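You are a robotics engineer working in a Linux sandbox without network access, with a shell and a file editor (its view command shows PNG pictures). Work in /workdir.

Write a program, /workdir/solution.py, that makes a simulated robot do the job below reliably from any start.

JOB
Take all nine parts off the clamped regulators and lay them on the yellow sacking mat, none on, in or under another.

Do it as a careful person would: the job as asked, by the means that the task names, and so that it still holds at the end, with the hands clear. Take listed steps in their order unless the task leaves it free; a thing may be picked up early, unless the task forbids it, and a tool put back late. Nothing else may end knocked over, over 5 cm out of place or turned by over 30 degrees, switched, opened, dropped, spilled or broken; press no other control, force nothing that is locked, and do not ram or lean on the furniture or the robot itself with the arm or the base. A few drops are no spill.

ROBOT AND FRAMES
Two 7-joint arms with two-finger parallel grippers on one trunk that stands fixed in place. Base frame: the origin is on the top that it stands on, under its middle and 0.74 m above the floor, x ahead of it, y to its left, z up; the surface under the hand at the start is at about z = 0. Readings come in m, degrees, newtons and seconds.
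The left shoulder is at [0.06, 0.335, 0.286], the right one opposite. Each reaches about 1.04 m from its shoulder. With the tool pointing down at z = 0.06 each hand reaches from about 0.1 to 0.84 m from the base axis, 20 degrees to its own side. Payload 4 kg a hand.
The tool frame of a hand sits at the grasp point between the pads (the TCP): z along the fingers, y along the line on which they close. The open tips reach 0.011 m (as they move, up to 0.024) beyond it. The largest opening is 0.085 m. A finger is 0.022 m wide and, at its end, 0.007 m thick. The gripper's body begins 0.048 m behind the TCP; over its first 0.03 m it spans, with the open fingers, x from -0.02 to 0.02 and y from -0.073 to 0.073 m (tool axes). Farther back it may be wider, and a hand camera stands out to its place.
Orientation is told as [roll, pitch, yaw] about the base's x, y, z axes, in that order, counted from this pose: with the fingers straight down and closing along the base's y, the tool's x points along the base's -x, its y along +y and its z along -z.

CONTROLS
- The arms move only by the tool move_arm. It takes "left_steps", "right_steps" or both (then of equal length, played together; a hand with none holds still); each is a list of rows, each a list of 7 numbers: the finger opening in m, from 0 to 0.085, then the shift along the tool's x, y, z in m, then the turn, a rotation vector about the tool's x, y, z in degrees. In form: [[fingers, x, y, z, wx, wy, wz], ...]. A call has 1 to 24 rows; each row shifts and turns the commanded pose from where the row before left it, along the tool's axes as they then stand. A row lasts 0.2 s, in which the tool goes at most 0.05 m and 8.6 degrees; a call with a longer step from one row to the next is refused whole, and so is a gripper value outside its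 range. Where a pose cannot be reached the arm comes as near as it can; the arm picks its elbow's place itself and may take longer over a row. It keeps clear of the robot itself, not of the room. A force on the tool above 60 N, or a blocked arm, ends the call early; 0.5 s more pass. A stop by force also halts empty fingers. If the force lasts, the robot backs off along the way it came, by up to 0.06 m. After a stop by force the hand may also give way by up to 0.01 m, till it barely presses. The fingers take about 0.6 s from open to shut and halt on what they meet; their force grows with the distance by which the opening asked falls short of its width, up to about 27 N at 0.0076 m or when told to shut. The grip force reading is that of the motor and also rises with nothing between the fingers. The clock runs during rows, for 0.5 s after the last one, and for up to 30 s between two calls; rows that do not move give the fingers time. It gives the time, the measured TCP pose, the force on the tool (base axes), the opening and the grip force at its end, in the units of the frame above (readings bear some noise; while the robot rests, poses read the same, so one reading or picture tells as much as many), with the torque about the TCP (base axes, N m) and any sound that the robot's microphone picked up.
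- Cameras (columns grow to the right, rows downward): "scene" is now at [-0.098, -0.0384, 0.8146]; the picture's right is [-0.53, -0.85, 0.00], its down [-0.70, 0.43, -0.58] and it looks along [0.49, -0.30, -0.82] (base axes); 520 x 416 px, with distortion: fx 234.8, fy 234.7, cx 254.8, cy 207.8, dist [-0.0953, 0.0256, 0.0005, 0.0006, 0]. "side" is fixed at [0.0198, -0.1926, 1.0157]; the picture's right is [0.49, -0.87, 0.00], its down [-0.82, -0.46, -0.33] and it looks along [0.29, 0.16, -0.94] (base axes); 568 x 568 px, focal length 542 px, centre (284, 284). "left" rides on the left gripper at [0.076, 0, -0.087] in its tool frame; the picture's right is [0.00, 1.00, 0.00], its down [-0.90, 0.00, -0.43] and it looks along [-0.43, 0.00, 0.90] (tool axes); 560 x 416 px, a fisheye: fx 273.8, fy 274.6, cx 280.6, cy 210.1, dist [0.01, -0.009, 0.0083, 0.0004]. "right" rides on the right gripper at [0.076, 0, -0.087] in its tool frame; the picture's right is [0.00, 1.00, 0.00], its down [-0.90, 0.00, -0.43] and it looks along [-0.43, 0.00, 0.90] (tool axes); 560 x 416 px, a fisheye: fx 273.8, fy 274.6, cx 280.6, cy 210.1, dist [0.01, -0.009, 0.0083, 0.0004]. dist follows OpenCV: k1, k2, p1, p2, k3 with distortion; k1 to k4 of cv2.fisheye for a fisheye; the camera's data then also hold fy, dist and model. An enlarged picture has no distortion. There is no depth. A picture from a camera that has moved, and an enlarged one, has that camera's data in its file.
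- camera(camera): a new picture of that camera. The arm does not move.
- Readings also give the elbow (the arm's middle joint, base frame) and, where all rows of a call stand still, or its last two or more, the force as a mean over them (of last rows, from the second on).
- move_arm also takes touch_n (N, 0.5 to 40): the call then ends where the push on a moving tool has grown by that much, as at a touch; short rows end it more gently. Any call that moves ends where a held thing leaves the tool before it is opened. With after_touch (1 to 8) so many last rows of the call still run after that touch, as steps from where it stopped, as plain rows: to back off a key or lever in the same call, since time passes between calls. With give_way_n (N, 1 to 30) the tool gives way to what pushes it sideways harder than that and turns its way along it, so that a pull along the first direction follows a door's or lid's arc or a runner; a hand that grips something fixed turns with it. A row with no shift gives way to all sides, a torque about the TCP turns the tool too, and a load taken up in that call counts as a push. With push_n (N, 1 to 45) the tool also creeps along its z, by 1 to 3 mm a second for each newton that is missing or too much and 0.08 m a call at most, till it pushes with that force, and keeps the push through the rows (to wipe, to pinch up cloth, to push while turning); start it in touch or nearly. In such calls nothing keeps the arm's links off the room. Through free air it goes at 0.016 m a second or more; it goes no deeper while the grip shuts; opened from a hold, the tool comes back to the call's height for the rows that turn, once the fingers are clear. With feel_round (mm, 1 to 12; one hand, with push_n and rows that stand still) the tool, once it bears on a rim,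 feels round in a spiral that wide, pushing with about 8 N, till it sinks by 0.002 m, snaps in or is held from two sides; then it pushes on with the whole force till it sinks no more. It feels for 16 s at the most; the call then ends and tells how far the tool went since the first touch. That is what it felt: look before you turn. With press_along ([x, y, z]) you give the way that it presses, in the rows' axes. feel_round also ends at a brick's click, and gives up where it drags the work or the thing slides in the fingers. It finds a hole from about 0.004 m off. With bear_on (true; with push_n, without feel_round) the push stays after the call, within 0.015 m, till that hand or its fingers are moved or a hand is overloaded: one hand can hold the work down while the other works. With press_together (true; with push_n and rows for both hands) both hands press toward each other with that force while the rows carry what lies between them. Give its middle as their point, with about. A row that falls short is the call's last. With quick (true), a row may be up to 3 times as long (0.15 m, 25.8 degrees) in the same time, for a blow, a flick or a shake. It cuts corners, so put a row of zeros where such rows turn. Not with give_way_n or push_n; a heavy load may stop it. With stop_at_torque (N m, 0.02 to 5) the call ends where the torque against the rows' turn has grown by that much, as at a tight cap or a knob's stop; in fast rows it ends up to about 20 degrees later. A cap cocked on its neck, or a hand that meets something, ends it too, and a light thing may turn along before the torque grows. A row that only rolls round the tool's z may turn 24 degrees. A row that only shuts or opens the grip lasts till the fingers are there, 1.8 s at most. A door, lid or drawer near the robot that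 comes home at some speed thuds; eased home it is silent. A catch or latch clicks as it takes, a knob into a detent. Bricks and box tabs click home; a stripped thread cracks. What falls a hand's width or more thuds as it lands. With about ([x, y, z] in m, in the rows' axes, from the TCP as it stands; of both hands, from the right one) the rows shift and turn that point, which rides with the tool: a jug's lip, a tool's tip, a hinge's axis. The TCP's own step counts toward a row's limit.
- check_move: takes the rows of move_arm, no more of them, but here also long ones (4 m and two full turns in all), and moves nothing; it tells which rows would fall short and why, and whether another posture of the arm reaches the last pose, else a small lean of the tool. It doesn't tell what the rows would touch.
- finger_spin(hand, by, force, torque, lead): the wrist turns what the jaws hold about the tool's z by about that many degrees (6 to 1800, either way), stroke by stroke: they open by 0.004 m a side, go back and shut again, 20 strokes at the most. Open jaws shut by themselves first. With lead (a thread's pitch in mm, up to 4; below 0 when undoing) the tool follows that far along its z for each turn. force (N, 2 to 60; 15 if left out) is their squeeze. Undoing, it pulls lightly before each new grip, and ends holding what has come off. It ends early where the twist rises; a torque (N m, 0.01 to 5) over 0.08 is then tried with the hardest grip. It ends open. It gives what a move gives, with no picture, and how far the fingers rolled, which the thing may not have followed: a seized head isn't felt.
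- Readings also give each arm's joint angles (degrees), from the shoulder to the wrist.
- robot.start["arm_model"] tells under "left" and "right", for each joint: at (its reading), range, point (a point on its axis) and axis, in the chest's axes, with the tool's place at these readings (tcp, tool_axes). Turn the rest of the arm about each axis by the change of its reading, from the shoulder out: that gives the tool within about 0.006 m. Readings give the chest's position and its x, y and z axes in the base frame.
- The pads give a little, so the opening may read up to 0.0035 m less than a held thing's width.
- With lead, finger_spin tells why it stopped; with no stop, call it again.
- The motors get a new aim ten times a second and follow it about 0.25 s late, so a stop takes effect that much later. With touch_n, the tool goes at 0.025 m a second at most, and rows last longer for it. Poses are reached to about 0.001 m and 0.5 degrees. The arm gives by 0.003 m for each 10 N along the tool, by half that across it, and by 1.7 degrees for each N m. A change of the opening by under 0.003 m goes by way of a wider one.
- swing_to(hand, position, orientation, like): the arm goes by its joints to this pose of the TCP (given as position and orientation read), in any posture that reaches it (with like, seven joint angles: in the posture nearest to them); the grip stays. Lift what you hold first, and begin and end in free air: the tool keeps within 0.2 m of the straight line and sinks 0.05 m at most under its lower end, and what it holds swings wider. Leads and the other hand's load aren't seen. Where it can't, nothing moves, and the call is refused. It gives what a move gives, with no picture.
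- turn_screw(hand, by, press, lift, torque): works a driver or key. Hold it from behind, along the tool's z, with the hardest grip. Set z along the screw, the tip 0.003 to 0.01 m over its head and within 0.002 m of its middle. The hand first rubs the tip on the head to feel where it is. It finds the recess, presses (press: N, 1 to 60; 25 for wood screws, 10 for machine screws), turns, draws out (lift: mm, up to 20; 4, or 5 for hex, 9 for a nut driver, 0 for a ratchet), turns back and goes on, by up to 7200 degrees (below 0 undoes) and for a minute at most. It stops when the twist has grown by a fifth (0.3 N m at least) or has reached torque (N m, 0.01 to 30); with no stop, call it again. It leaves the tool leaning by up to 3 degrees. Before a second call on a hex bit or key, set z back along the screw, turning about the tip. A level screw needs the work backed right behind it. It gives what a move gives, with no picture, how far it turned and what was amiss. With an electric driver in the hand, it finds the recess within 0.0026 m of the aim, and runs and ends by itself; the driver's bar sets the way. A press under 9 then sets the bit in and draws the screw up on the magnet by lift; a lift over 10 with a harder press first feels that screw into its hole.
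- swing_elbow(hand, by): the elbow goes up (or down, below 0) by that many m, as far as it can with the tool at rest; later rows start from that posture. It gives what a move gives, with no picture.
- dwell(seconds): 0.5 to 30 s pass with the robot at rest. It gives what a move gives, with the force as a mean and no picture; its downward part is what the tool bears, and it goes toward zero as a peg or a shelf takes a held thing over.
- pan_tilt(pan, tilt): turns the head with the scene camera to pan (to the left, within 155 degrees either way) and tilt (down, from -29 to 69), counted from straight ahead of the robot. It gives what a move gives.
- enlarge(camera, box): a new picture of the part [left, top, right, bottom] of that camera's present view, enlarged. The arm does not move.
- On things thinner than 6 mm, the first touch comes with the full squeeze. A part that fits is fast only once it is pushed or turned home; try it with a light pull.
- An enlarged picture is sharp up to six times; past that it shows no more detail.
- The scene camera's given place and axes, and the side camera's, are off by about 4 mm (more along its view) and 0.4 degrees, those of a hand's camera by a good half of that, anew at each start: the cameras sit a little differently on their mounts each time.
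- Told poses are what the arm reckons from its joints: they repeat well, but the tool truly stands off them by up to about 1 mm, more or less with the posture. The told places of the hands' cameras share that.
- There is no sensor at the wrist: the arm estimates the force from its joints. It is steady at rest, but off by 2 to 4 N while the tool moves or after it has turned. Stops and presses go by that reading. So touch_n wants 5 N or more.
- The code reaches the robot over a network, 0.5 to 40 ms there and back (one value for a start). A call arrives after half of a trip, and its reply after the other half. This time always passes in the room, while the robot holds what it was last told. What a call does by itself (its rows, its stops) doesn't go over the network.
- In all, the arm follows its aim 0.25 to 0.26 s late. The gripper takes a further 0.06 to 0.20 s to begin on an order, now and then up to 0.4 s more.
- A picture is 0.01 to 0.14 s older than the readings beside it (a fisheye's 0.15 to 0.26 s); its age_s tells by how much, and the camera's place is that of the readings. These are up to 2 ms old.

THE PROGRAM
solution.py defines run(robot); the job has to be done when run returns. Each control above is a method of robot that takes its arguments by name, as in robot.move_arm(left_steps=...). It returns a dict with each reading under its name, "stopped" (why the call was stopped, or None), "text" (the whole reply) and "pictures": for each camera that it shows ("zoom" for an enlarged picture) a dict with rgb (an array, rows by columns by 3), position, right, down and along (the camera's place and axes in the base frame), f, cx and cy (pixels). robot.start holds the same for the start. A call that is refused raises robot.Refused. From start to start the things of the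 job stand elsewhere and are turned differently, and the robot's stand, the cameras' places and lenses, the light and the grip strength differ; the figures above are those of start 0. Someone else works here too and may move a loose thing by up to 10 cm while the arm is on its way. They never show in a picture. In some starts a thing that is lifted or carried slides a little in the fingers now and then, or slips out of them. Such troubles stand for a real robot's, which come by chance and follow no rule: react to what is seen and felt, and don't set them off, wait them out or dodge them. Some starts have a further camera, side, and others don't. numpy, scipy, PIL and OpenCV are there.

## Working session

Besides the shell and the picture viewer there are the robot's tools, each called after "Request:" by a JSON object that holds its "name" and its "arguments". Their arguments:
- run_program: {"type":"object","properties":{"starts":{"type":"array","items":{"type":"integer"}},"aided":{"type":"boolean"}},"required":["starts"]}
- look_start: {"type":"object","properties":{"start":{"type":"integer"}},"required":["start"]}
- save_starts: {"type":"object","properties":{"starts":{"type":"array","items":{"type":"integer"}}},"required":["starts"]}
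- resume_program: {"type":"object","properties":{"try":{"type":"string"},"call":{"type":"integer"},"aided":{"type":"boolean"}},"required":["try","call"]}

Start 0 reads:
time: 0.0
left_position: [0.4338, 0.1524, 0.3113]
left_orientation: [0.0, 0.0, 0.0]
left_wrist_force: [0.0, 0.0, 0.0]
left_moment: [0.0, 0.0, 0.0]
left_opening: 0.0851
left_grasp_force: 0.0
left_joint angles: [1.6, 17.8, -32.3, 87.5, 9.6, 77.5, 145.3]
left_elbow: [0.185, 0.3331, 0.6881]
right_position: [0.4496, -0.3056, 0.3244]
right_orientation: [0.0, -0.1, 0.0]
right_wrist_force: [0.0, 0.0, 0.0]
right_moment: [0.0, 0.0, 0.0]
right_opening: 0.0851
right_grasp_force: 0.1
right_joint angles: [-47.2, 31.8, -82.8, 89.0, 31.6, 86.9, 143.8]
right_elbow: [0.199, -0.4961, 0.6469]
chest position: [0.0, -0.0001, 0.2858]
chest axes: [[1.0, -0.0002, 0.0], [0.0002, 1.0, 0.0], [0.0, 0.0, 1.0]]
head pan, tilt: [-31.8, 54.8]
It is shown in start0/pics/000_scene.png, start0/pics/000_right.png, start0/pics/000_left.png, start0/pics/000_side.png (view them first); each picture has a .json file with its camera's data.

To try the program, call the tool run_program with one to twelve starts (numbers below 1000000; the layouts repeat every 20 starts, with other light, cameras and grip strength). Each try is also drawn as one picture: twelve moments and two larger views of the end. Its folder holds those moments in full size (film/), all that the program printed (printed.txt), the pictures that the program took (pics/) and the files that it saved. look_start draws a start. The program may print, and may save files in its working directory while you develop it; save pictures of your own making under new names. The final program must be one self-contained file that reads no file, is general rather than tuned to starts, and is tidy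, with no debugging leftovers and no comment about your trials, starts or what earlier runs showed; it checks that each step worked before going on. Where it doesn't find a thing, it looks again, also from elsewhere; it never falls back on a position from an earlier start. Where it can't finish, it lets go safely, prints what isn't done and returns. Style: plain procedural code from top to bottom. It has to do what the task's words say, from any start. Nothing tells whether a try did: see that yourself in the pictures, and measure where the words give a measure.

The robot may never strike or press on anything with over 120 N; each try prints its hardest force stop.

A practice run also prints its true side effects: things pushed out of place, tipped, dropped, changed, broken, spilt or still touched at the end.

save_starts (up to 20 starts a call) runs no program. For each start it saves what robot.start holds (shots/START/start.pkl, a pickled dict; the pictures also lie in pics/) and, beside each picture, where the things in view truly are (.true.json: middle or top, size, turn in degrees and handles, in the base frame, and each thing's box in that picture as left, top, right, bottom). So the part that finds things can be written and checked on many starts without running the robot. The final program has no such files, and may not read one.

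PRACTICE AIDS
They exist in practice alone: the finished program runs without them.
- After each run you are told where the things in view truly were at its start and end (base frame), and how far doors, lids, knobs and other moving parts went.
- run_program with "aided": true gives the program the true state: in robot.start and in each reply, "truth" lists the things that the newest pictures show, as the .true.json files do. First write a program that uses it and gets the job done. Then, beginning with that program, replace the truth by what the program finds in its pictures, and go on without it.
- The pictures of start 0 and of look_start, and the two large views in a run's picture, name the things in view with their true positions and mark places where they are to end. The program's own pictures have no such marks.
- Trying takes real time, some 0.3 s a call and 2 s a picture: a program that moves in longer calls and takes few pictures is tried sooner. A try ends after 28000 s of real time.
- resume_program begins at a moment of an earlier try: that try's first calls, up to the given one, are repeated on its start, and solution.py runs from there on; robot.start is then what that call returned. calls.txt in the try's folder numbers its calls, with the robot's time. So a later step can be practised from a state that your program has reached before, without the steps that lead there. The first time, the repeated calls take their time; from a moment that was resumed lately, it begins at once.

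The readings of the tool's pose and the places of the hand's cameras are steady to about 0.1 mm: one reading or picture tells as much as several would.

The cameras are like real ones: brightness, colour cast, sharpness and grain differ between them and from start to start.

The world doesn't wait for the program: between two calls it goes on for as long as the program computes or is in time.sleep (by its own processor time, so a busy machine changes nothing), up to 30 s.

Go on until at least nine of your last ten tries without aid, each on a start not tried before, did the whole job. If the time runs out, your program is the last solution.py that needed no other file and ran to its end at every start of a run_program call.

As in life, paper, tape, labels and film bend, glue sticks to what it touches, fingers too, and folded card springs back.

```bash
cd /workdir; ls -laR . | head -50; cat start0/pics/*.json; nproc; free -g
```

```text
.:
total 16
drwxr-xr-x  4 agent agent 4096 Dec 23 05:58 .
drwxr-xr-x 22 root  root  4096 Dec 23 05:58 ..
drwxr-xr-x  2 agent agent 4096 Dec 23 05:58 pics
drwxr-xr-x  3 agent agent 4096 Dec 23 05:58 start0

./pics:
total 8
drwxr-xr-x 2 agent agent 4096 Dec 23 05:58 .
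drwxr-xr-x 4 agent agent 4096 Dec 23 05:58 ..

./start0:
total 12
drwxr-xr-x 3 agent agent 4096 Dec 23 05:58 .
drwxr-xr-x 4 agent agent 4096 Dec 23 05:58 ..
drwxr-xr-x 2 agent agent 4096 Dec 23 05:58 pics

./start0/pics:
total 1424
drwxr-xr-x 2 agent agent   4096 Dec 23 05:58 .
drwxr-xr-x 3 agent agent   4096 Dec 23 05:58 ..
-rw-r--r-- 1 agent agent    269 Jan  1  1970 000_left.json
-rw-r--r-- 1 agent agent 310376 Jan  1  1970 000_left.png
-rw-r--r-- 1 agent agent    271 Jan  1  1970 000_right.json
-rw-r--r-- 1 agent agent 301346 Jan  1  1970 000_right.png
-rw-r--r-- 1 agent agent    278 Jan  1  1970 000_scene.json
-rw-r--r-- 1 agent agent 351730 Jan  1  1970 000_scene.png
-rw-r--r-- 1 agent agent    199 Jan  1  1970 000_side.json
-rw-r--r-- 1 agent agent 463610 Jan  1  1970 000_side.png
{"position": [0.3582, 0.1526, 0.3977], "right": [-0.0002, 1.0, -0.0008], "down": [0.9024, 0.0006, 0.4309], "along": [0.4309, -0.0006, -0.9024], "f": 273.8, "cx": 280.6, "cy": 210.1, "fy": 274.6, "dist": [0.01, -0.009, 0.0083, 0.0004], "model": "fisheye", "age_s": 0.22}{"position": [0.3746, -0.3055, 0.4118], "right": [-0.0007, 1.0, -0.0019], "down": [0.9015, 0.0014, 0.4329], "along": [0.4329, -0.0014, -0.9015], "f": 273.8, "cx": 280.6, "cy": 210.1, "fy": 274.6, "dist": [0.01, -0.009, 0.0083, 0.0004], "model": "fisheye", "age_s": 0.234}{"position": [-0.098, -0.0384, 0.8146], "right": [-0.5265, -0.8502, 0.0], "down": [-0.6951, 0.4305, -0.5759], "along": [0.4896, -0.3032, -0.8176], "f": 234.8, "cx": 254.8, "cy": 207.8, "fy": 234.7, "dist": [-0.0953, 0.0256, 0.0005, 0.0006, 0], "model": "radial", "age_s": 0.117}{"position": [0.0198, -0.1926, 1.0157], "right": [0.4876, -0.8731, 0.0], "down": [-0.8248, -0.4607, -0.3278], "along": [0.2862, 0.1598, -0.9448], "f": 541.5, "cx": 284.0, "cy": 284.0,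 "age_s": 0.113}2
               total        used        free      shared  buff/cache   available
Mem:               3           0           3           0           0           3
Swap:              0           0           0
```

View /workdir/start0/pics/000_scene.png

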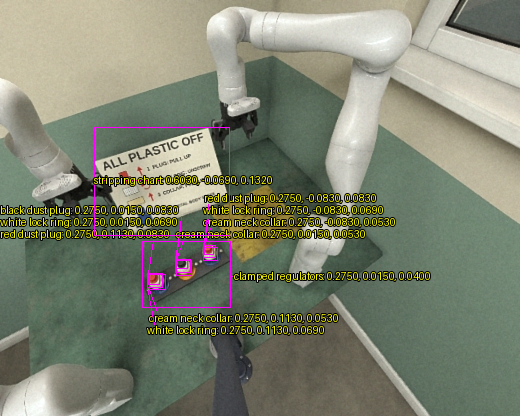

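View /workdir/start0/pics/000_right.png

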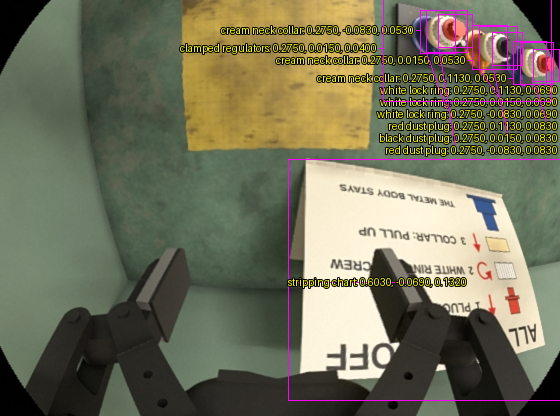

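View /workdir/start0/pics/000_left.png

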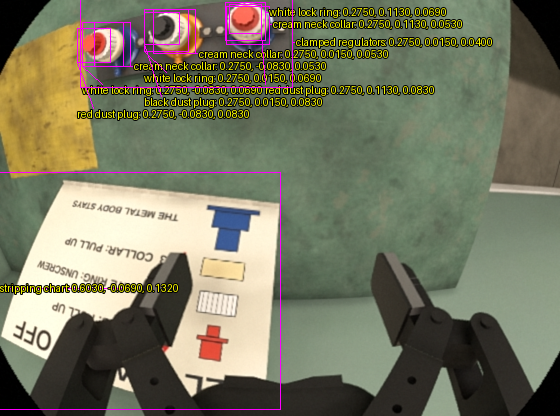

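View /workdir/start0/pics/000_side.png

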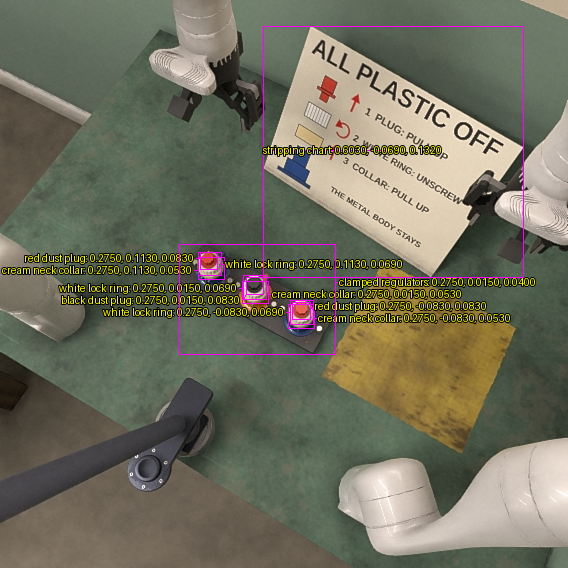

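Request:
{"name": "save_starts", "arguments": {"starts": [0,1,2,3,4,5,6,7,8,9,10,11,12,13,14,15,16,17,18,19]}}

```text
shots/0: start.pkl, pics/000_scene.true.json, pics/000_right.true.json, pics/000_left.true.json, pics/000_side.true.json
shots/1: start.pkl, pics/000_scene.true.json, pics/000_right.true.json, pics/000_left.true.json, pics/000_side.true.json
shots/2: start.pkl, pics/000_scene.true.json, pics/000_right.true.json, pics/000_left.true.json, pics/000_side.true.json
shots/3: start.pkl, pics/000_scene.true.json, pics/000_right.true.json, pics/000_left.true.json, pics/000_side.true.json
shots/4: start.pkl, pics/000_scene.true.json, pics/000_right.true.json, pics/000_left.true.json, pics/000_side.true.json
shots/5: start.pkl, pics/000_scene.true.json, pics/000_right.true.json, pics/000_left.true.json, pics/000_side.true.json
shots/6: start.pkl, pics/000_scene.true.json, pics/000_right.true.json, pics/000_left.true.json, pics/000_side.true.json
shots/7: start.pkl, pics/000_scene.true.json, pics/000_right.true.json, pics/000_left.true.json, pics/000_side.true.json
shots/8: start.pkl, pics/000_scene.true.json, pics/000_right.true.json, pics/000_left.true.json, pics/000_side.true.json
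shots/9: start.pkl, pics/000_scene.true.json, pics/000_right.true.json, pics/000_left.true.json, pics/000_side.true.json
shots/10: start.pkl, pics/000_scene.true.json, pics/000_right.true.json, pics/000_left.true.json, pics/000_side.true.json
shots/11: start.pkl, pics/000_scene.true.json, pics/000_right.true.json, pics/000_left.true.json, pics/000_side.true.json
shots/12: start.pkl, pics/000_scene.true.json, pics/000_right.true.json, pics/000_left.true.json, pics/000_side.true.json
shots/13: start.pkl, pics/000_scene.true.json, pics/000_right.true.json, pics/000_left.true.json, pics/000_side.true.json
shots/14: start.pkl, pics/000_scene.true.json, pics/000_right.true.json, pics/000_left.true.json, pics/000_side.true.json
shots/15: start.pkl, pics/000_scene.true.json, pics/000_right.true.json, pics/000_left.true.json, pics/000_side.true.json
shots/16: start.pkl, pics/000_scene.true.json, pics/000_right.true.json, pics/000_left.true.json, pics/000_side.true.json
shots/17: start.pkl, pics/000_scene.true.json, pics/000_right.true.json, pics/000_left.true.json, pics/000_side.true.json
shots/18: start.pkl, pics/000_scene.true.json, pics/000_right.true.json, pics/000_left.true.json, pics/000_side.true.json
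shots/19: start.pkl, pics/000_scene.true.json, pics/000_right.true.json, pics/000_left.true.json, pics/000_side.true.json
```

```bash
cd /workdir; ls shots/0 shots/0/pics; cat shots/0/pics/000_scene.true.json; echo; python3 -c "
import pickle
s=pickle.load(open('shots/0/start.pkl','rb'))
for k,v in s.items():
    if k=='pictures':
        for c,p in v.items(): print(c,{a:(b if a!='rgb' else b.shape) for a,b in p.items()})
    else: print(k,repr(v))
"; python3 -V; python3 -c "import cv2,scipy,numpy;print(cv2.__version__,scipy.__version__,numpy.__version__)"
```

```text
shots/0:
pics
start.pkl

shots/0/pics:
000_left.json
000_left.png
000_left.true.json
000_right.json
000_right.png
000_right.true.json
000_scene.json
000_scene.png
000_scene.true.json
000_side.json
000_side.png
000_side.true.json
{"time_s": 0.0, "things": [{"name": "yellow sacking mat", "top": [0.335, -0.31, 0.0], "size": [0.276, 0.256], "yaw": -90.0}, {"name": "cream neck collar", "centre": [0.275, 0.113, 0.053], "size": [0.048, 0.048, 0.014], "yaw": -90.0, "tilt": 0, "foot_top_z": [0.046, 0.06], "box": [149, 274, 165, 289]}, {"name": "cream neck collar", "centre": [0.275, 0.015, 0.053], "size": [0.048, 0.048, 0.014], "yaw": -90.0, "tilt": 0, "foot_top_z": [0.046, 0.06], "box": [176, 260, 191, 275]}, {"name": "cream neck collar", "centre": [0.275, -0.083, 0.053], "size": [0.048, 0.048, 0.014], "yaw": -90.0, "tilt": 0, "foot_top_z": [0.046, 0.06], "box": [203, 247, 217, 260]}, {"name": "white lock ring", "centre": [0.275, 0.113, 0.069], "size": [0.041, 0.041, 0.016], "yaw": -90.0, "tilt": 0, "foot_top_z": [0.061, 0.077], "box": [147, 273, 162, 287]}, {"name": "white lock ring", "centre": [0.275, 0.015, 0.069], "size": [0.041, 0.041, 0.016], "yaw": -90.0, "tilt": 0, "foot_top_z": [0.061, 0.077], "box": [175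, 259, 190, 272]}, {"name": "white lock ring", "centre": [0.275, -0.083, 0.069], "size": [0.041, 0.041, 0.016], "yaw": -90.0, "tilt": 0, "foot_top_z": [0.061, 0.077], "box": [203, 245, 215, 257]}, {"name": "red dust plug", "centre": [0.275, 0.113, 0.083], "size": [0.032, 0.031, 0.029], "yaw": -90.0, "tilt": 0, "foot_top_z": [0.068, 0.097], "box": [148, 273, 159, 284]}, {"name": "black dust plug", "centre": [0.275, 0.015, 0.083], "size": [0.032, 0.031, 0.029], "yaw": -90.0, "tilt": 0, "foot_top_z": [0.068, 0.097], "box": [176, 259, 187, 268]}, {"name": "red dust plug", "centre": [0.275, -0.083, 0.083], "size": [0.032, 0.031, 0.029], "yaw": -90.0, "tilt": 0, "foot_top_z": [0.068, 0.097], "box": [204, 245, 213, 254]}, {"name": "clamped regulators", "centre": [0.275, 0.015, 0.04], "size": [0.3, 0.09, 0.08], "yaw": -90.0, "tilt": 0, "foot_top_z": [0.0, 0.08], "box": [142, 241, 230, 307]}, {"name": "stripping chart", "centre": [0.603, -0.069, 0.132], "size": [0.42, 0.188, 0.263], "yaw": -97.0, "tilt": 0, "foot_top_z": [0.0, 0.263], "box": [94, 127, 229, 235]}]}
stopped None
text 'time: 0.0\nleft_position: [0.4338, 0.1524, 0.3113]\nleft_orientation: [0.0, 0.0, 0.0]\nleft_wrist_force: [0.0, 0.0, 0.0]\nleft_moment: [0.0, 0.0, 0.0]\nleft_opening: 0.0851\nleft_grasp_force: 0.0\nleft_joint angles: [1.6, 17.8, -32.3, 87.5, 9.6, 77.5, 145.3]\nleft_elbow: [0.185, 0.3331, 0.6881]\nright_position: [0.4496, -0.3056, 0.3244]\nright_orientation: [0.0, -0.1, 0.0]\nright_wrist_force: [0.0, 0.0, 0.0]\nright_moment: [0.0, 0.0, 0.0]\nright_opening: 0.0851\nright_grasp_force: 0.1\nright_joint angles: [-47.2, 31.8, -82.8, 89.0, 31.6, 86.9, 143.8]\nright_elbow: [0.199, -0.4961, 0.6469]\nchest position: [0.0, -0.0001, 0.2858]\nchest axes: [[1.0, -0.0002, 0.0], [0.0002, 1.0, 0.0], [0.0, 0.0, 1.0]]\nhead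 pan, tilt: [-31.8, 54.8]'
time 0.0
left_position [0.4338, 0.1524, 0.3113]
left_orientation [0.0, 0.0, 0.0]
left_wrist_force [0.0, 0.0, 0.0]
left_moment [0.0, 0.0, 0.0]
left_opening 0.0851
left_grasp_force 0.0
left_joint angles [1.6, 17.8, -32.3, 87.5, 9.6, 77.5, 145.3]
left_elbow [0.185, 0.3331, 0.6881]
right_position [0.4496, -0.3056, 0.3244]
right_orientation [0.0, -0.1, 0.0]
right_wrist_force [0.0, 0.0, 0.0]
right_moment [0.0, 0.0, 0.0]
right_opening 0.0851
right_grasp_force 0.1
right_joint angles [-47.2, 31.8, -82.8, 89.0, 31.6, 86.9, 143.8]
right_elbow [0.199, -0.4961, 0.6469]
chest position [0.0, -0.0001, 0.2858]
chest axes [[1.0, -0.0002, 0.0], [0.0002, 1.0, 0.0], [0.0, 0.0, 1.0]]
head pan, tilt [-31.8, 54.8]
scene {'position': array([-0.098 , -0.0384,  0.8146]), 'right': array([-0.5265, -0.8502,  0.    ]), 'down': array([-0.6951,  0.4305, -0.5759]), 'along': array([ 0.4896, -0.3032, -0.8176]), 'f': 234.8, 'cx': 254.8, 'cy': 207.8, 'fy': 234.7, 'dist': array([-0.0953,  0.0256,  0.0005,  0.0006,  0.    ]), 'model': 'radial', 'age_s': 0.117, 'rgb': (416, 520, 3)}
right {'position': array([ 0.3746, -0.3055,  0.4118]), 'right': array([-7.0e-04,  1.0e+00, -1.9e-03]), 'down': array([0.9015, 0.0014, 0.4329]), 'along': array([ 0.4329, -0.0014, -0.9015]), 'f': 273.8, 'cx': 280.6, 'cy': 210.1, 'fy': 274.6, 'dist': array([ 0.01  , -0.009 ,  0.0083,  0.0004]), 'model': 'fisheye', 'age_s': 0.234, 'rgb': (416, 560, 3)}
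left {'position': array([0.3582, 0.1526, 0.3977]), 'right': array([-2.e-04,  1.e+00, -8.e-04]), 'down': array([9.024e-01, 6.000e-04, 4.309e-01]), 'along': array([ 4.309e-01, -6.000e-04, -9.024e-01]), 'f': 273.8, 'cx': 280.6, 'cy': 210.1, 'fy': 274.6, 'dist': array([ 0.01  , -0.009 ,  0.0083,  0.0004]), 'model': 'fisheye', 'age_s': 0.22, 'rgb': (416, 560, 3)}
side {'position': array([ 0.0198, -0.1926,  1.0157]), 'right': array([ 0.4876, -0.8731,  0.    ]), 'down': array([-0.8248, -0.4607, -0.3278]), 'along': array([ 0.2862,  0.1598, -0.9448]), 'f': 541.5, 'cx': 284.0, 'cy': 284.0, 'age_s': 0.113, 'rgb': (568, 568, 3)}
arm_model {'left': {'at': [1.59, 17.75, -32.28, 87.49, 9.62, 77.53, 145.28], 'range': [[-175.0, 175.0], [-126.0, 126.0], [-175.0, 175.0], [2.0, 145.0], [-175.0, 175.0], [-117.0, 117.0], [-175.0, 175.0]], 'point': [[0.06, 0.33, -0.1283], [0.0601, 0.3354, 0.0], [0.1244, 0.34, 0.2004], [0.1852, 0.3329, 0.4018], [0.3491, 0.2117, 0.3578], [0.434, 0.1526, 0.335], [0.4339, 0.1525, 0.1675]], 'axis': [[0.0, 0.0, -1.0], [0.0278, 0.9996, 0.0], [0.3048, -0.0085, 0.9524], [0.532, 0.831, -0.1628], [0.8026, -0.5561, -0.2159], [0.5696, 0.8219, 0.0003], [0.0003, 0.0002, -1.0]], 'slides': [False, False, False, False, False, False, False], 'tcp': [0.434, 0.1525, 0.0255], 'tool_axes': [[-1.0, 0.0001, -0.0003], [0.0001, 1.0, 0.0002], [0.0003, 0.0002, -1.0]]}, 'right': {'at': [-47.15, 31.75, -82.81, 89.04, 31.64, 86.95, 143.8], 'range': [[-175.0, 175.0], [-126.0, 126.0], [-175.0, 175.0], [2.0, 145.0], [-175.0, 175.0], [-117.0, 117.0], [-175.0, 175.0]], 'point': [[0.06, -0.33, -0.1283], [0.0561, -0.3337, 0.0], [0.1267, -0.4192, 0.1789], [0.1989, -0.4958, 0.3612], [0.3637, -0.3684, 0.3537], [0.449, -0.3057, 0.3482], [0.4493, -0.3057, 0.1808]], 'axis': [[0.0, 0.0, 1.0], [0.7332, 0.68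, 0.0], [-0.3579, 0.3858, -0.8503], [-0.4819, 0.7037, 0.5221], [-0.8057, -0.5901, 0.0517], [-0.591, 0.8067, -0.0021], [-0.0025, 0.0008, 1.0]], 'slides': [False, False, False, False, False, False, False], 'tcp': [0.4497, -0.3058, 0.0387], 'tool_axes': [[-1.0, -0.0004, -0.0025], [-0.0004, 1.0, -0.0008], [0.0025, -0.0008, -1.0]]}}
Python 3.13.15
4.12.0 1.16.1 2.3.5
```

```bash
cd /workdir; cat > lay.py <<'E'
import json,pickle,glob
for i in range(20):
    s=pickle.load(open(f'shots/{i}/start.pkl','rb'))
    T={}
    for f in glob.glob(f'shots/{i}/pics/*.true.json'):
        for t in json.load(open(f))['things']:
            T[(t['name'],tuple(t.get('centre',t.get('top'))))]=t
    print('---',i,list(s['pictures']),s['left_position'],s['left_orientation'],s['right_position'],s['right_orientation'],s['head pan, tilt'],s['chest position'])
    for k,t in sorted(T.items()):
        print('   ',k[0],k[1],t['size'],t['yaw'],t.get('foot_top_z'))
E
python3 lay.py
```

```text
--- 0 ['scene', 'right', 'left', 'side'] [0.4338, 0.1524, 0.3113] [0.0, 0.0, 0.0] [0.4496, -0.3056, 0.3244] [0.0, -0.1, 0.0] [-31.8, 54.8] [0.0, -0.0001, 0.2858]
    black dust plug (0.275, 0.015, 0.083) [0.032, 0.031, 0.029] -90.0 [0.068, 0.097]
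    clamped regulators (0.275, 0.015, 0.04) [0.3, 0.09, 0.08] -90.0 [0.0, 0.08]
    cream neck collar (0.275, -0.083, 0.053) [0.048, 0.048, 0.014] -90.0 [0.046, 0.06]
    cream neck collar (0.275, 0.015, 0.053) [0.048, 0.048, 0.014] -90.0 [0.046, 0.06]
    cream neck collar (0.275, 0.113, 0.053) [0.048, 0.048, 0.014] -90.0 [0.046, 0.06]
    red dust plug (0.275, -0.083, 0.083) [0.032, 0.031, 0.029] -90.0 [0.068, 0.097]
    red dust plug (0.275, 0.113, 0.083) [0.032, 0.031, 0.029] -90.0 [0.068, 0.097]
    stripping chart (0.603, -0.069, 0.132) [0.42, 0.188, 0.263] -97.0 [0.0, 0.263]
    white lock ring (0.275, -0.083, 0.069) [0.041, 0.041, 0.016] -90.0 [0.061, 0.077]
    white lock ring (0.275, 0.015, 0.069) [0.041, 0.041, 0.016] -90.0 [0.061, 0.077]
    white lock ring (0.275, 0.113, 0.069) [0.041, 0.041, 0.016] -90.0 [0.061, 0.077]
    yellow sacking mat (0.335, -0.31, 0.0) [0.276, 0.256] -90.0 None
--- 1 ['scene', 'right', 'left', 'side'] [0.3968, 0.2322, 0.3608] [0.0, 0.1, -0.1] [0.367, -0.0816, 0.3769] [0.0, 0.0, 0.0] [-5.3, 61.3] [0.0001, 0.0002, 0.2859]
    black dust plug (0.275, 0.115, 0.083) [0.032, 0.031, 0.029] -90.0 [0.068, 0.097]
    clamped regulators (0.275, 0.115, 0.04) [0.3, 0.09, 0.08] -90.0 [0.0, 0.08]
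    cream neck collar (0.275, 0.017, 0.053) [0.048, 0.048, 0.014] -90.0 [0.046, 0.06]
    cream neck collar (0.275, 0.115, 0.053) [0.048, 0.048, 0.014] -90.0 [0.046, 0.06]
    cream neck collar (0.275, 0.213, 0.053) [0.048, 0.048, 0.014] -90.0 [0.046, 0.06]
    red dust plug (0.275, 0.017, 0.083) [0.032, 0.031, 0.029] -90.0 [0.068, 0.097]
    red dust plug (0.275, 0.213, 0.083) [0.032, 0.031, 0.029] -90.0 [0.068, 0.097]
    stripping chart (0.572, 0.044, 0.132) [0.42, 0.188, 0.263] -101.0 [0.0, 0.263]
    white lock ring (0.275, 0.017, 0.069) [0.041, 0.041, 0.016] -90.0 [0.061, 0.077]
    white lock ring (0.275, 0.115, 0.069) [0.041, 0.041, 0.016] -90.0 [0.061, 0.077]
    white lock ring (0.275, 0.213, 0.069) [0.041, 0.041, 0.016] -90.0 [0.061, 0.077]
    yellow sacking mat (0.335, -0.21, 0.0) [0.276, 0.256] -90.0 None
--- 2 ['scene', 'right', 'left', 'side'] [0.3363, 0.1681, 0.3715] [0.0, 0.0, 0.0] [0.3549, -0.1235, 0.3792] [0.1, 0.1, -0.2] [-25.5, 68.8] [0.0002, 0.0001, 0.2858]
    black dust plug (0.275, 0.065, 0.083) [0.032, 0.031, 0.029] -90.0 [0.068, 0.097]
    clamped regulators (0.275, 0.065, 0.04) [0.3, 0.09, 0.08] -90.0 [0.0, 0.08]
    cream neck collar (0.275, -0.033, 0.053) [0.048, 0.048, 0.014] -90.0 [0.046, 0.06]
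    cream neck collar (0.275, 0.065, 0.053) [0.048, 0.048, 0.014] -90.0 [0.046, 0.06]
    cream neck collar (0.275, 0.163, 0.053) [0.048, 0.048, 0.014] -90.0 [0.046, 0.06]
    red dust plug (0.275, -0.033, 0.083) [0.032, 0.031, 0.029] -90.0 [0.068, 0.097]
    red dust plug (0.275, 0.163, 0.083) [0.032, 0.031, 0.029] -90.0 [0.068, 0.097]
    stripping chart (0.572, -0.01, 0.132) [0.42, 0.188, 0.263] -100.0 [0.0, 0.263]
    white lock ring (0.275, -0.033, 0.069) [0.041, 0.041, 0.016] -90.0 [0.061, 0.077]
    white lock ring (0.275, 0.065, 0.069) [0.041, 0.041, 0.016] -90.0 [0.061, 0.077]
    white lock ring (0.275, 0.163, 0.069) [0.041, 0.041, 0.016] -90.0 [0.061, 0.077]
    yellow sacking mat (0.335, -0.26, 0.0) [0.276, 0.256] -90.0 None
--- 3 ['scene', 'right', 'left', 'side'] [0.5273, 0.4408, 0.2805] [0.0, 0.0, -0.2] [0.3654, -0.0911, 0.3829] [0.1, -0.1, -0.3] [-1.9, 65.0] [0.0, 0.0001, 0.2856]
    black dust plug (0.225, 0.115, 0.083) [0.032, 0.031, 0.029] -90.0 [0.068, 0.097]
    clamped regulators (0.225, 0.115, 0.04) [0.3, 0.09, 0.08] -90.0 [0.0, 0.08]
    cream neck collar (0.225, 0.017, 0.053) [0.048, 0.048, 0.014] -90.0 [0.046, 0.06]
    cream neck collar (0.225, 0.115, 0.053) [0.048, 0.048, 0.014] -90.0 [0.046, 0.06]
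    cream neck collar (0.225, 0.213, 0.053) [0.048, 0.048, 0.014] -90.0 [0.046, 0.06]
    red dust plug (0.225, 0.017, 0.083) [0.032, 0.031, 0.029] -90.0 [0.068, 0.097]
    red dust plug (0.225, 0.213, 0.083) [0.032, 0.031, 0.029] -90.0 [0.068, 0.097]
    stripping chart (0.52, 0.041, 0.132) [0.42, 0.188, 0.263] -80.0 [0.0, 0.263]
    white lock ring (0.225, 0.017, 0.069) [0.041, 0.041, 0.016] -90.0 [0.061, 0.077]
    white lock ring (0.225, 0.115, 0.069) [0.041, 0.041, 0.016] -90.0 [0.061, 0.077]
    white lock ring (0.225, 0.213, 0.069) [0.041, 0.041, 0.016] -90.0 [0.061, 0.077]
    yellow sacking mat (0.285, -0.21, 0.0) [0.276, 0.256] -90.0 None
--- 4 ['scene', 'right', 'left', 'side'] [0.3532, 0.4713, 0.3632] [0.0, 0.0, 0.0] [0.3759, 0.018, 0.313] [0.0, 0.0, -0.1] [-6.6, 63.9] [0.0001, -0.0001, 0.2859]
    black dust plug (0.225, 0.165, 0.083) [0.032, 0.031, 0.029] -90.0 [0.068, 0.097]
    clamped regulators (0.225, 0.165, 0.04) [0.3, 0.09, 0.08] -90.0 [0.0, 0.08]
    cream neck collar (0.225, 0.067, 0.053) [0.048, 0.048, 0.014] -90.0 [0.046, 0.06]
    cream neck collar (0.225, 0.165, 0.053) [0.048, 0.048, 0.014] -90.0 [0.046, 0.06]
    cream neck collar (0.225, 0.263, 0.053) [0.048, 0.048, 0.014] -90.0 [0.046, 0.06]
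    red dust plug (0.225, 0.067, 0.083) [0.032, 0.031, 0.029] -90.0 [0.068, 0.097]
    red dust plug (0.225, 0.263, 0.083) [0.032, 0.031, 0.029] -90.0 [0.068, 0.097]
    stripping chart (0.518, 0.09, 0.132) [0.42, 0.188, 0.263] -94.0 [0.0, 0.263]
    white lock ring (0.225, 0.067, 0.069) [0.041, 0.041, 0.016] -90.0 [0.061, 0.077]
    white lock ring (0.225, 0.165, 0.069) [0.041, 0.041, 0.016] -90.0 [0.061, 0.077]
    white lock ring (0.225, 0.263, 0.069) [0.041, 0.041, 0.016] -90.0 [0.061, 0.077]
    yellow sacking mat (0.285, -0.16, 0.0) [0.276, 0.256] -90.0 None
--- 5 ['scene', 'right', 'left', 'side'] [0.374, 0.2683, 0.3153] [0.0, -0.1, 0.0] [0.3718, -0.0552, 0.3134] [0.0, 0.0, 0.0] [-12.0, 60.7] [-0.0, -0.0001, 0.2858]
    black dust plug (0.275, 0.115, 0.083) [0.032, 0.031, 0.029] -90.0 [0.068, 0.097]
    clamped regulators (0.275, 0.115, 0.04) [0.3, 0.09, 0.08] -90.0 [0.0, 0.08]
    cream neck collar (0.275, 0.017, 0.053) [0.048, 0.048, 0.014] -90.0 [0.046, 0.06]
    cream neck collar (0.275, 0.115, 0.053) [0.048, 0.048, 0.014] -90.0 [0.046, 0.06]
    cream neck collar (0.275, 0.213, 0.053) [0.048, 0.048, 0.014] -90.0 [0.046, 0.06]
    red dust plug (0.275, 0.017, 0.083) [0.032, 0.031, 0.029] -90.0 [0.068, 0.097]
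    red dust plug (0.275, 0.213, 0.083) [0.032, 0.031, 0.029] -90.0 [0.068, 0.097]
    stripping chart (0.589, 0.048, 0.132) [0.42, 0.188, 0.263] -91.0 [0.0, 0.263]
    white lock ring (0.275, 0.017, 0.069) [0.041, 0.041, 0.016] -90.0 [0.061, 0.077]
    white lock ring (0.275, 0.115, 0.069) [0.041, 0.041, 0.016] -90.0 [0.061, 0.077]
    white lock ring (0.275, 0.213, 0.069) [0.041, 0.041, 0.016] -90.0 [0.061, 0.077]
    yellow sacking mat (0.335, -0.21, 0.0) [0.276, 0.256] -90.0 None
--- 6 ['scene', 'right', 'left', 'side'] [0.4489, 0.3062, 0.2751] [0.0, 0.0, 0.1] [0.3642, -0.0938, 0.3825] [0.0, 0.0, 0.0] [9.2, 68.8] [-0.0, 0.0002, 0.2859]
    black dust plug (0.275, 0.115, 0.083) [0.032, 0.031, 0.029] -90.0 [0.068, 0.097]
    clamped regulators (0.275, 0.115, 0.04) [0.3, 0.09, 0.08] -90.0 [0.0, 0.08]
    cream neck collar (0.275, 0.017, 0.053) [0.048, 0.048, 0.014] -90.0 [0.046, 0.06]
    cream neck collar (0.275, 0.115, 0.053) [0.048, 0.048, 0.014] -90.0 [0.046, 0.06]
    cream neck collar (0.275, 0.213, 0.053) [0.048, 0.048, 0.014] -90.0 [0.046, 0.06]
    red dust plug (0.275, 0.017, 0.083) [0.032, 0.031, 0.029] -90.0 [0.068, 0.097]
    red dust plug (0.275, 0.213, 0.083) [0.032, 0.031, 0.029] -90.0 [0.068, 0.097]
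    stripping chart (0.584, 0.036, 0.132) [0.42, 0.188, 0.263] -88.0 [0.0, 0.263]
    white lock ring (0.275, 0.017, 0.069) [0.041, 0.041, 0.016] -90.0 [0.061, 0.077]
    white lock ring (0.275, 0.115, 0.069) [0.041, 0.041, 0.016] -90.0 [0.061, 0.077]
    white lock ring (0.275, 0.213, 0.069) [0.041, 0.041, 0.016] -90.0 [0.061, 0.077]
    yellow sacking mat (0.335, -0.21, 0.0) [0.276, 0.256] -90.0 None
--- 7 ['scene', 'right', 'left', 'side'] [0.3547, 0.2928, 0.3796] [0.1, 0.0, 0.2] [0.3737, -0.0372, 0.3751] [0.1, 0.0, 0.0] [-17.5, 66.0] [0.0002, 0.0, 0.2859]
    black dust plug (0.275, 0.115, 0.083) [0.032, 0.031, 0.029] -90.0 [0.068, 0.097]
    clamped regulators (0.275, 0.115, 0.04) [0.3, 0.09, 0.08] -90.0 [0.0, 0.08]
    cream neck collar (0.275, 0.017, 0.053) [0.048, 0.048, 0.014] -90.0 [0.046, 0.06]
    cream neck collar (0.275, 0.115, 0.053) [0.048, 0.048, 0.014] -90.0 [0.046, 0.06]
    cream neck collar (0.275, 0.213, 0.053) [0.048, 0.048, 0.014] -90.0 [0.046, 0.06]
    red dust plug (0.275, 0.017, 0.083) [0.032, 0.031, 0.029] -90.0 [0.068, 0.097]
    red dust plug (0.275, 0.213, 0.083) [0.032, 0.031, 0.029] -90.0 [0.068, 0.097]
    stripping chart (0.576, 0.04, 0.132) [0.42, 0.188, 0.263] -93.0 [0.0, 0.263]
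    white lock ring (0.275, 0.017, 0.069) [0.041, 0.041, 0.016] -90.0 [0.061, 0.077]
    white lock ring (0.275, 0.115, 0.069) [0.041, 0.041, 0.016] -90.0 [0.061, 0.077]
    white lock ring (0.275, 0.213, 0.069) [0.041, 0.041, 0.016] -90.0 [0.061, 0.077]
    yellow sacking mat (0.335, -0.21, 0.0) [0.276, 0.256] -90.0 None
--- 8 ['scene', 'right', 'left', 'side'] [0.4846, 0.246, 0.3048] [-0.1, -0.1, 0.0] [0.4136, -0.2017, 0.3324] [0.0, -0.1, -0.1] [-18.1, 56.9] [0.0001, 0.0001, 0.2859]
    black dust plug (0.225, 0.065, 0.083) [0.032, 0.031, 0.029] -90.0 [0.068, 0.097]
    clamped regulators (0.225, 0.065, 0.04) [0.3, 0.09, 0.08] -90.0 [0.0, 0.08]
    cream neck collar (0.225, -0.033, 0.053) [0.048, 0.048, 0.014] -90.0 [0.046, 0.06]
    cream neck collar (0.225, 0.065, 0.053) [0.048, 0.048, 0.014] -90.0 [0.046, 0.06]
    cream neck collar (0.225, 0.163, 0.053) [0.048, 0.048, 0.014] -90.0 [0.046, 0.06]
    red dust plug (0.225, -0.033, 0.083) [0.032, 0.031, 0.029] -90.0 [0.068, 0.097]
    red dust plug (0.225, 0.163, 0.083) [0.032, 0.031, 0.029] -90.0 [0.068, 0.097]
    stripping chart (0.542, -0.029, 0.132) [0.42, 0.188, 0.263] -89.0 [0.0, 0.263]
    white lock ring (0.225, -0.033, 0.069) [0.041, 0.041, 0.016] -90.0 [0.061, 0.077]
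    white lock ring (0.225, 0.065, 0.069) [0.041, 0.041, 0.016] -90.0 [0.061, 0.077]
    white lock ring (0.225, 0.163, 0.069) [0.041, 0.041, 0.016] -90.0 [0.061, 0.077]
    yellow sacking mat (0.285, -0.26, 0.0) [0.276, 0.256] -90.0 None
--- 9 ['scene', 'right', 'left', 'side'] [0.5219, 0.3883, 0.3117] [-0.1, -0.1, 0.0] [0.4505, -0.0929, 0.2811] [0.0, -0.1, -0.1] [-1.7, 62.2] [0.0002, -0.0, 0.2859]
    black dust plug (0.275, 0.115, 0.083) [0.032, 0.031, 0.029] -90.0 [0.068, 0.097]
    clamped regulators (0.275, 0.115, 0.04) [0.3, 0.09, 0.08] -90.0 [0.0, 0.08]
    cream neck collar (0.275, 0.017, 0.053) [0.048, 0.048, 0.014] -90.0 [0.046, 0.06]
    cream neck collar (0.275, 0.115, 0.053) [0.048, 0.048, 0.014] -90.0 [0.046, 0.06]
    cream neck collar (0.275, 0.213, 0.053) [0.048, 0.048, 0.014] -90.0 [0.046, 0.06]
    red dust plug (0.275, 0.017, 0.083) [0.032, 0.031, 0.029] -90.0 [0.068, 0.097]
    red dust plug (0.275, 0.213, 0.083) [0.032, 0.031, 0.029] -90.0 [0.068, 0.097]
    stripping chart (0.595, 0.016, 0.132) [0.42, 0.188, 0.263] -82.0 [0.0, 0.263]
    white lock ring (0.275, 0.017, 0.069) [0.041, 0.041, 0.016] -90.0 [0.061, 0.077]
    white lock ring (0.275, 0.115, 0.069) [0.041, 0.041, 0.016] -90.0 [0.061, 0.077]
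    white lock ring (0.275, 0.213, 0.069) [0.041, 0.041, 0.016] -90.0 [0.061, 0.077]
    yellow sacking mat (0.335, -0.21, 0.0) [0.276, 0.256] -90.0 None
--- 10 ['scene', 'right', 'left', 'side'] [0.4743, 0.2642, 0.3241] [0.1, -0.1, -0.1] [0.3618, -0.1044, 0.374] [-0.1, 0.0, -0.2] [-2.4, 68.8] [-0.0, 0.0001, 0.2857]
    black dust plug (0.225, 0.065, 0.083) [0.032, 0.031, 0.029] -90.0 [0.068, 0.097]
    clamped regulators (0.225, 0.065, 0.04) [0.3, 0.09, 0.08] -90.0 [0.0, 0.08]
    cream neck collar (0.225, -0.033, 0.053) [0.048, 0.048, 0.014] -90.0 [0.046, 0.06]
    cream neck collar (0.225, 0.065, 0.053) [0.048, 0.048, 0.014] -90.0 [0.046, 0.06]
    cream neck collar (0.225, 0.163, 0.053) [0.048, 0.048, 0.014] -90.0 [0.046, 0.06]
    red dust plug (0.225, -0.033, 0.083) [0.032, 0.031, 0.029] -90.0 [0.068, 0.097]
    red dust plug (0.225, 0.163, 0.083) [0.032, 0.031, 0.029] -90.0 [0.068, 0.097]
    stripping chart (0.526, 0.041, 0.132) [0.42, 0.188, 0.263] -92.0 [0.0, 0.263]
    white lock ring (0.225, -0.033, 0.069) [0.041, 0.041, 0.016] -90.0 [0.061, 0.077]
    white lock ring (0.225, 0.065, 0.069) [0.041, 0.041, 0.016] -90.0 [0.061, 0.077]
    white lock ring (0.225, 0.163, 0.069) [0.041, 0.041, 0.016] -90.0 [0.061, 0.077]
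    yellow sacking mat (0.285, -0.26, 0.0) [0.276, 0.256] -90.0 None
--- 11 ['scene', 'right', 'left', 'side'] [0.4773, 0.391, 0.3548] [0.1, 0.0, 0.0] [0.368, -0.0795, 0.3338] [0.0, 0.0, -0.2] [-15.7, 65.7] [0.0001, 0.0001, 0.2856]
    black dust plug (0.275, 0.115, 0.083) [0.032, 0.031, 0.029] -90.0 [0.068, 0.097]
    clamped regulators (0.275, 0.115, 0.04) [0.3, 0.09, 0.08] -90.0 [0.0, 0.08]
    cream neck collar (0.275, 0.017, 0.053) [0.048, 0.048, 0.014] -90.0 [0.046, 0.06]
    cream neck collar (0.275, 0.115, 0.053) [0.048, 0.048, 0.014] -90.0 [0.046, 0.06]
    cream neck collar (0.275, 0.213, 0.053) [0.048, 0.048, 0.014] -90.0 [0.046, 0.06]
    red dust plug (0.275, 0.017, 0.083) [0.032, 0.031, 0.029] -90.0 [0.068, 0.097]
    red dust plug (0.275, 0.213, 0.083) [0.032, 0.031, 0.029] -90.0 [0.068, 0.097]
    stripping chart (0.613, 0.024, 0.132) [0.42, 0.188, 0.263] -86.0 [0.0, 0.263]
    white lock ring (0.275, 0.017, 0.069) [0.041, 0.041, 0.016] -90.0 [0.061, 0.077]
    white lock ring (0.275, 0.115, 0.069) [0.041, 0.041, 0.016] -90.0 [0.061, 0.077]
    white lock ring (0.275, 0.213, 0.069) [0.041, 0.041, 0.016] -90.0 [0.061, 0.077]
    yellow sacking mat (0.335, -0.21, 0.0) [0.276, 0.256] -90.0 None
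--- 12 ['scene', 'right', 'left', 'side'] [0.3889, 0.2445, 0.3306] [0.0, 0.0, -0.2] [0.3753, -0.0301, 0.2881] [0.0, 0.0, 0.0] [-5.1, 64.0] [0.0, 0.0, 0.2858]
    black dust plug (0.225, 0.115, 0.083) [0.032, 0.031, 0.029] -90.0 [0.068, 0.097]
    clamped regulators (0.225, 0.115, 0.04) [0.3, 0.09, 0.08] -90.0 [0.0, 0.08]
    cream neck collar (0.225, 0.017, 0.053) [0.048, 0.048, 0.014] -90.0 [0.046, 0.06]
    cream neck collar (0.225, 0.115, 0.053) [0.048, 0.048, 0.014] -90.0 [0.046, 0.06]
    cream neck collar (0.225, 0.213, 0.053) [0.048, 0.048, 0.014] -90.0 [0.046, 0.06]
    red dust plug (0.225, 0.017, 0.083) [0.032, 0.031, 0.029] -90.0 [0.068, 0.097]
    red dust plug (0.225, 0.213, 0.083) [0.032, 0.031, 0.029] -90.0 [0.068, 0.097]
    stripping chart (0.523, 0.069, 0.132) [0.42, 0.188, 0.263] -97.0 [0.0, 0.263]
    white lock ring (0.225, 0.017, 0.069) [0.041, 0.041, 0.016] -90.0 [0.061, 0.077]
    white lock ring (0.225, 0.115, 0.069) [0.041, 0.041, 0.016] -90.0 [0.061, 0.077]
    white lock ring (0.225, 0.213, 0.069) [0.041, 0.041, 0.016] -90.0 [0.061, 0.077]
    yellow sacking mat (0.285, -0.21, 0.0) [0.276, 0.256] -90.0 None
--- 13 ['scene', 'right', 'left', 'side'] [0.4861, 0.5248, 0.3298] [0.1, -0.1, -0.1] [0.3762, 0.0096, 0.3395] [0.0, 0.0, 0.0] [-3.9, 61.6] [-0.0001, 0.0001, 0.2857]
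    black dust plug (0.275, 0.165, 0.083) [0.032, 0.031, 0.029] -90.0 [0.068, 0.097]
    clamped regulators (0.275, 0.165, 0.04) [0.3, 0.09, 0.08] -90.0 [0.0, 0.08]
    cream neck collar (0.275, 0.067, 0.053) [0.048, 0.048, 0.014] -90.0 [0.046, 0.06]
    cream neck collar (0.275, 0.165, 0.053) [0.048, 0.048, 0.014] -90.0 [0.046, 0.06]
    cream neck collar (0.275, 0.263, 0.053) [0.048, 0.048, 0.014] -90.0 [0.046, 0.06]
    red dust plug (0.275, 0.067, 0.083) [0.032, 0.031, 0.029] -90.0 [0.068, 0.097]
    red dust plug (0.275, 0.263, 0.083) [0.032, 0.031, 0.029] -90.0 [0.068, 0.097]
    stripping chart (0.606, 0.082, 0.132) [0.42, 0.188, 0.263] -86.0 [0.0, 0.263]
    white lock ring (0.275, 0.067, 0.069) [0.041, 0.041, 0.016] -90.0 [0.061, 0.077]
    white lock ring (0.275, 0.165, 0.069) [0.041, 0.041, 0.016] -90.0 [0.061, 0.077]
    white lock ring (0.275, 0.263, 0.069) [0.041, 0.041, 0.016] -90.0 [0.061, 0.077]
    yellow sacking mat (0.335, -0.16, 0.0) [0.276, 0.256] -90.0 None
--- 14 ['scene', 'right', 'left', 'side'] [0.4715, 0.2704, 0.338] [0.0, -0.1, 0.0] [0.4512, -0.0922, 0.2761] [0.0, 0.0, -0.2] [1.2, 60.8] [-0.0, 0.0, 0.2858]
    black dust plug (0.275, 0.115, 0.083) [0.032, 0.031, 0.029] -90.0 [0.068, 0.097]
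    clamped regulators (0.275, 0.115, 0.04) [0.3, 0.09, 0.08] -90.0 [0.0, 0.08]
    cream neck collar (0.275, 0.017, 0.053) [0.048, 0.048, 0.014] -90.0 [0.046, 0.06]
    cream neck collar (0.275, 0.115, 0.053) [0.048, 0.048, 0.014] -90.0 [0.046, 0.06]
    cream neck collar (0.275, 0.213, 0.053) [0.048, 0.048, 0.014] -90.0 [0.046, 0.06]
    red dust plug (0.275, 0.017, 0.083) [0.032, 0.031, 0.029] -90.0 [0.068, 0.097]
    red dust plug (0.275, 0.213, 0.083) [0.032, 0.031, 0.029] -90.0 [0.068, 0.097]
    stripping chart (0.597, 0.076, 0.132) [0.42, 0.188, 0.263] -90.0 [0.0, 0.263]
    white lock ring (0.275, 0.017, 0.069) [0.041, 0.041, 0.016] -90.0 [0.061, 0.077]
    white lock ring (0.275, 0.115, 0.069) [0.041, 0.041, 0.016] -90.0 [0.061, 0.077]
    white lock ring (0.275, 0.213, 0.069) [0.041, 0.041, 0.016] -90.0 [0.061, 0.077]
    yellow sacking mat (0.335, -0.21, 0.0) [0.276, 0.256] -90.0 None
--- 15 ['scene', 'right', 'left', 'side'] [0.4696, 0.273, 0.3504] [0.0, 0.0, 0.0] [0.3657, -0.0888, 0.3549] [0.0, 0.0, 0.0] [-7.8, 61.5] [0.0001, -0.0001, 0.2857]
    black dust plug (0.275, 0.115, 0.083) [0.032, 0.031, 0.029] -90.0 [0.068, 0.097]
    clamped regulators (0.275, 0.115, 0.04) [0.3, 0.09, 0.08] -90.0 [0.0, 0.08]
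    cream neck collar (0.275, 0.017, 0.053) [0.048, 0.048, 0.014] -90.0 [0.046, 0.06]
    cream neck collar (0.275, 0.115, 0.053) [0.048, 0.048, 0.014] -90.0 [0.046, 0.06]
    cream neck collar (0.275, 0.213, 0.053) [0.048, 0.048, 0.014] -90.0 [0.046, 0.06]
    red dust plug (0.275, 0.017, 0.083) [0.032, 0.031, 0.029] -90.0 [0.068, 0.097]
    red dust plug (0.275, 0.213, 0.083) [0.032, 0.031, 0.029] -90.0 [0.068, 0.097]
    stripping chart (0.619, 0.062, 0.132) [0.42, 0.188, 0.263] -90.0 [0.0, 0.263]
    white lock ring (0.275, 0.017, 0.069) [0.041, 0.041, 0.016] -90.0 [0.061, 0.077]
    white lock ring (0.275, 0.115, 0.069) [0.041, 0.041, 0.016] -90.0 [0.061, 0.077]
    white lock ring (0.275, 0.213, 0.069) [0.041, 0.041, 0.016] -90.0 [0.061, 0.077]
    yellow sacking mat (0.335, -0.21, 0.0) [0.276, 0.256] -90.0 None
--- 16 ['scene', 'right', 'left', 'side'] [0.3643, 0.092, 0.3516] [0.0, -0.1, -0.1] [0.389, -0.2453, 0.3693] [0.0, -0.1, -0.1] [-22.3, 61.0] [0.0001, -0.0001, 0.2857]
    black dust plug (0.275, 0.015, 0.083) [0.032, 0.031, 0.029] -90.0 [0.068, 0.097]
    clamped regulators (0.275, 0.015, 0.04) [0.3, 0.09, 0.08] -90.0 [0.0, 0.08]
    cream neck collar (0.275, -0.083, 0.053) [0.048, 0.048, 0.014] -90.0 [0.046, 0.06]
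    cream neck collar (0.275, 0.015, 0.053) [0.048, 0.048, 0.014] -90.0 [0.046, 0.06]
    cream neck collar (0.275, 0.113, 0.053) [0.048, 0.048, 0.014] -90.0 [0.046, 0.06]
    red dust plug (0.275, -0.083, 0.083) [0.032, 0.031, 0.029] -90.0 [0.068, 0.097]
    red dust plug (0.275, 0.113, 0.083) [0.032, 0.031, 0.029] -90.0 [0.068, 0.097]
    stripping chart (0.596, -0.078, 0.132) [0.42, 0.188, 0.263] -90.0 [0.0, 0.263]
    white lock ring (0.275, -0.083, 0.069) [0.041, 0.041, 0.016] -90.0 [0.061, 0.077]
    white lock ring (0.275, 0.015, 0.069) [0.041, 0.041, 0.016] -90.0 [0.061, 0.077]
    white lock ring (0.275, 0.113, 0.069) [0.041, 0.041, 0.016] -90.0 [0.061, 0.077]
    yellow sacking mat (0.335, -0.31, 0.0) [0.276, 0.256] -90.0 None
--- 17 ['scene', 'right', 'left', 'side'] [0.5093, 0.3647, 0.2889] [-0.1, 0.1, 0.0] [0.3658, -0.0885, 0.3591] [0.0, 0.0, 0.0] [-24.2, 67.6] [0.0001, 0.0, 0.2858]
    black dust plug (0.225, 0.115, 0.083) [0.032, 0.031, 0.029] -90.0 [0.068, 0.097]
    clamped regulators (0.225, 0.115, 0.04) [0.3, 0.09, 0.08] -90.0 [0.0, 0.08]
    cream neck collar (0.225, 0.017, 0.053) [0.048, 0.048, 0.014] -90.0 [0.046, 0.06]
    cream neck collar (0.225, 0.115, 0.053) [0.048, 0.048, 0.014] -90.0 [0.046, 0.06]
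    cream neck collar (0.225, 0.213, 0.053) [0.048, 0.048, 0.014] -90.0 [0.046, 0.06]
    red dust plug (0.225, 0.017, 0.083) [0.032, 0.031, 0.029] -90.0 [0.068, 0.097]
    red dust plug (0.225, 0.213, 0.083) [0.032, 0.031, 0.029] -90.0 [0.068, 0.097]
    stripping chart (0.524, 0.08, 0.132) [0.42, 0.188, 0.263] -102.0 [0.0, 0.263]
    white lock ring (0.225, 0.017, 0.069) [0.041, 0.041, 0.016] -90.0 [0.061, 0.077]
    white lock ring (0.225, 0.115, 0.069) [0.041, 0.041, 0.016] -90.0 [0.061, 0.077]
    white lock ring (0.225, 0.213, 0.069) [0.041, 0.041, 0.016] -90.0 [0.061, 0.077]
    yellow sacking mat (0.285, -0.21, 0.0) [0.276, 0.256] -90.0 None
--- 18 ['scene', 'right', 'left', 'side'] [0.4394, 0.3203, 0.2801] [0.0, -0.1, 0.1] [0.3625, -0.1, 0.3767] [0.0, 0.0, 0.0] [-20.1, 64.1] [-0.0, -0.0001, 0.2858]
    black dust plug (0.275, 0.115, 0.083) [0.032, 0.031, 0.029] -90.0 [0.068, 0.097]
    clamped regulators (0.275, 0.115, 0.04) [0.3, 0.09, 0.08] -90.0 [0.0, 0.08]
    cream neck collar (0.275, 0.017, 0.053) [0.048, 0.048, 0.014] -90.0 [0.046, 0.06]
    cream neck collar (0.275, 0.115, 0.053) [0.048, 0.048, 0.014] -90.0 [0.046, 0.06]
    cream neck collar (0.275, 0.213, 0.053) [0.048, 0.048, 0.014] -90.0 [0.046, 0.06]
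    red dust plug (0.275, 0.017, 0.083) [0.032, 0.031, 0.029] -90.0 [0.068, 0.097]
    red dust plug (0.275, 0.213, 0.083) [0.032, 0.031, 0.029] -90.0 [0.068, 0.097]
    stripping chart (0.613, 0.09, 0.132) [0.42, 0.188, 0.263] -95.0 [0.0, 0.263]
    white lock ring (0.275, 0.017, 0.069) [0.041, 0.041, 0.016] -90.0 [0.061, 0.077]
    white lock ring (0.275, 0.115, 0.069) [0.041, 0.041, 0.016] -90.0 [0.061, 0.077]
    white lock ring (0.275, 0.213, 0.069) [0.041, 0.041, 0.016] -90.0 [0.061, 0.077]
    yellow sacking mat (0.335, -0.21, 0.0) [0.276, 0.256] -90.0 None
--- 19 ['scene', 'right', 'left', 'side'] [0.4994, 0.4442, 0.2984] [0.0, 0.0, -0.1] [0.3743, -0.0336, 0.3368] [0.0, 0.0, -0.1] [-10.5, 67.9] [0.0, 0.0001, 0.2858]
    black dust plug (0.225, 0.115, 0.083) [0.032, 0.031, 0.029] -90.0 [0.068, 0.097]
    clamped regulators (0.225, 0.115, 0.04) [0.3, 0.09, 0.08] -90.0 [0.0, 0.08]
    cream neck collar (0.225, 0.017, 0.053) [0.048, 0.048, 0.014] -90.0 [0.046, 0.06]
    cream neck collar (0.225, 0.115, 0.053) [0.048, 0.048, 0.014] -90.0 [0.046, 0.06]
    cream neck collar (0.225, 0.213, 0.053) [0.048, 0.048, 0.014] -90.0 [0.046, 0.06]
    red dust plug (0.225, 0.017, 0.083) [0.032, 0.031, 0.029] -90.0 [0.068, 0.097]
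    red dust plug (0.225, 0.213, 0.083) [0.032, 0.031, 0.029] -90.0 [0.068, 0.097]
    stripping chart (0.528, 0.073, 0.132) [0.42, 0.188, 0.263] -89.0 [0.0, 0.263]
    white lock ring (0.225, 0.017, 0.069) [0.041, 0.041, 0.016] -90.0 [0.061, 0.077]
    white lock ring (0.225, 0.115, 0.069) [0.041, 0.041, 0.016] -90.0 [0.061, 0.077]
    white lock ring (0.225, 0.213, 0.069) [0.041, 0.041, 0.016] -90.0 [0.061, 0.077]
    yellow sacking mat (0.285, -0.21, 0.0) [0.276, 0.256] -90.0 None
```

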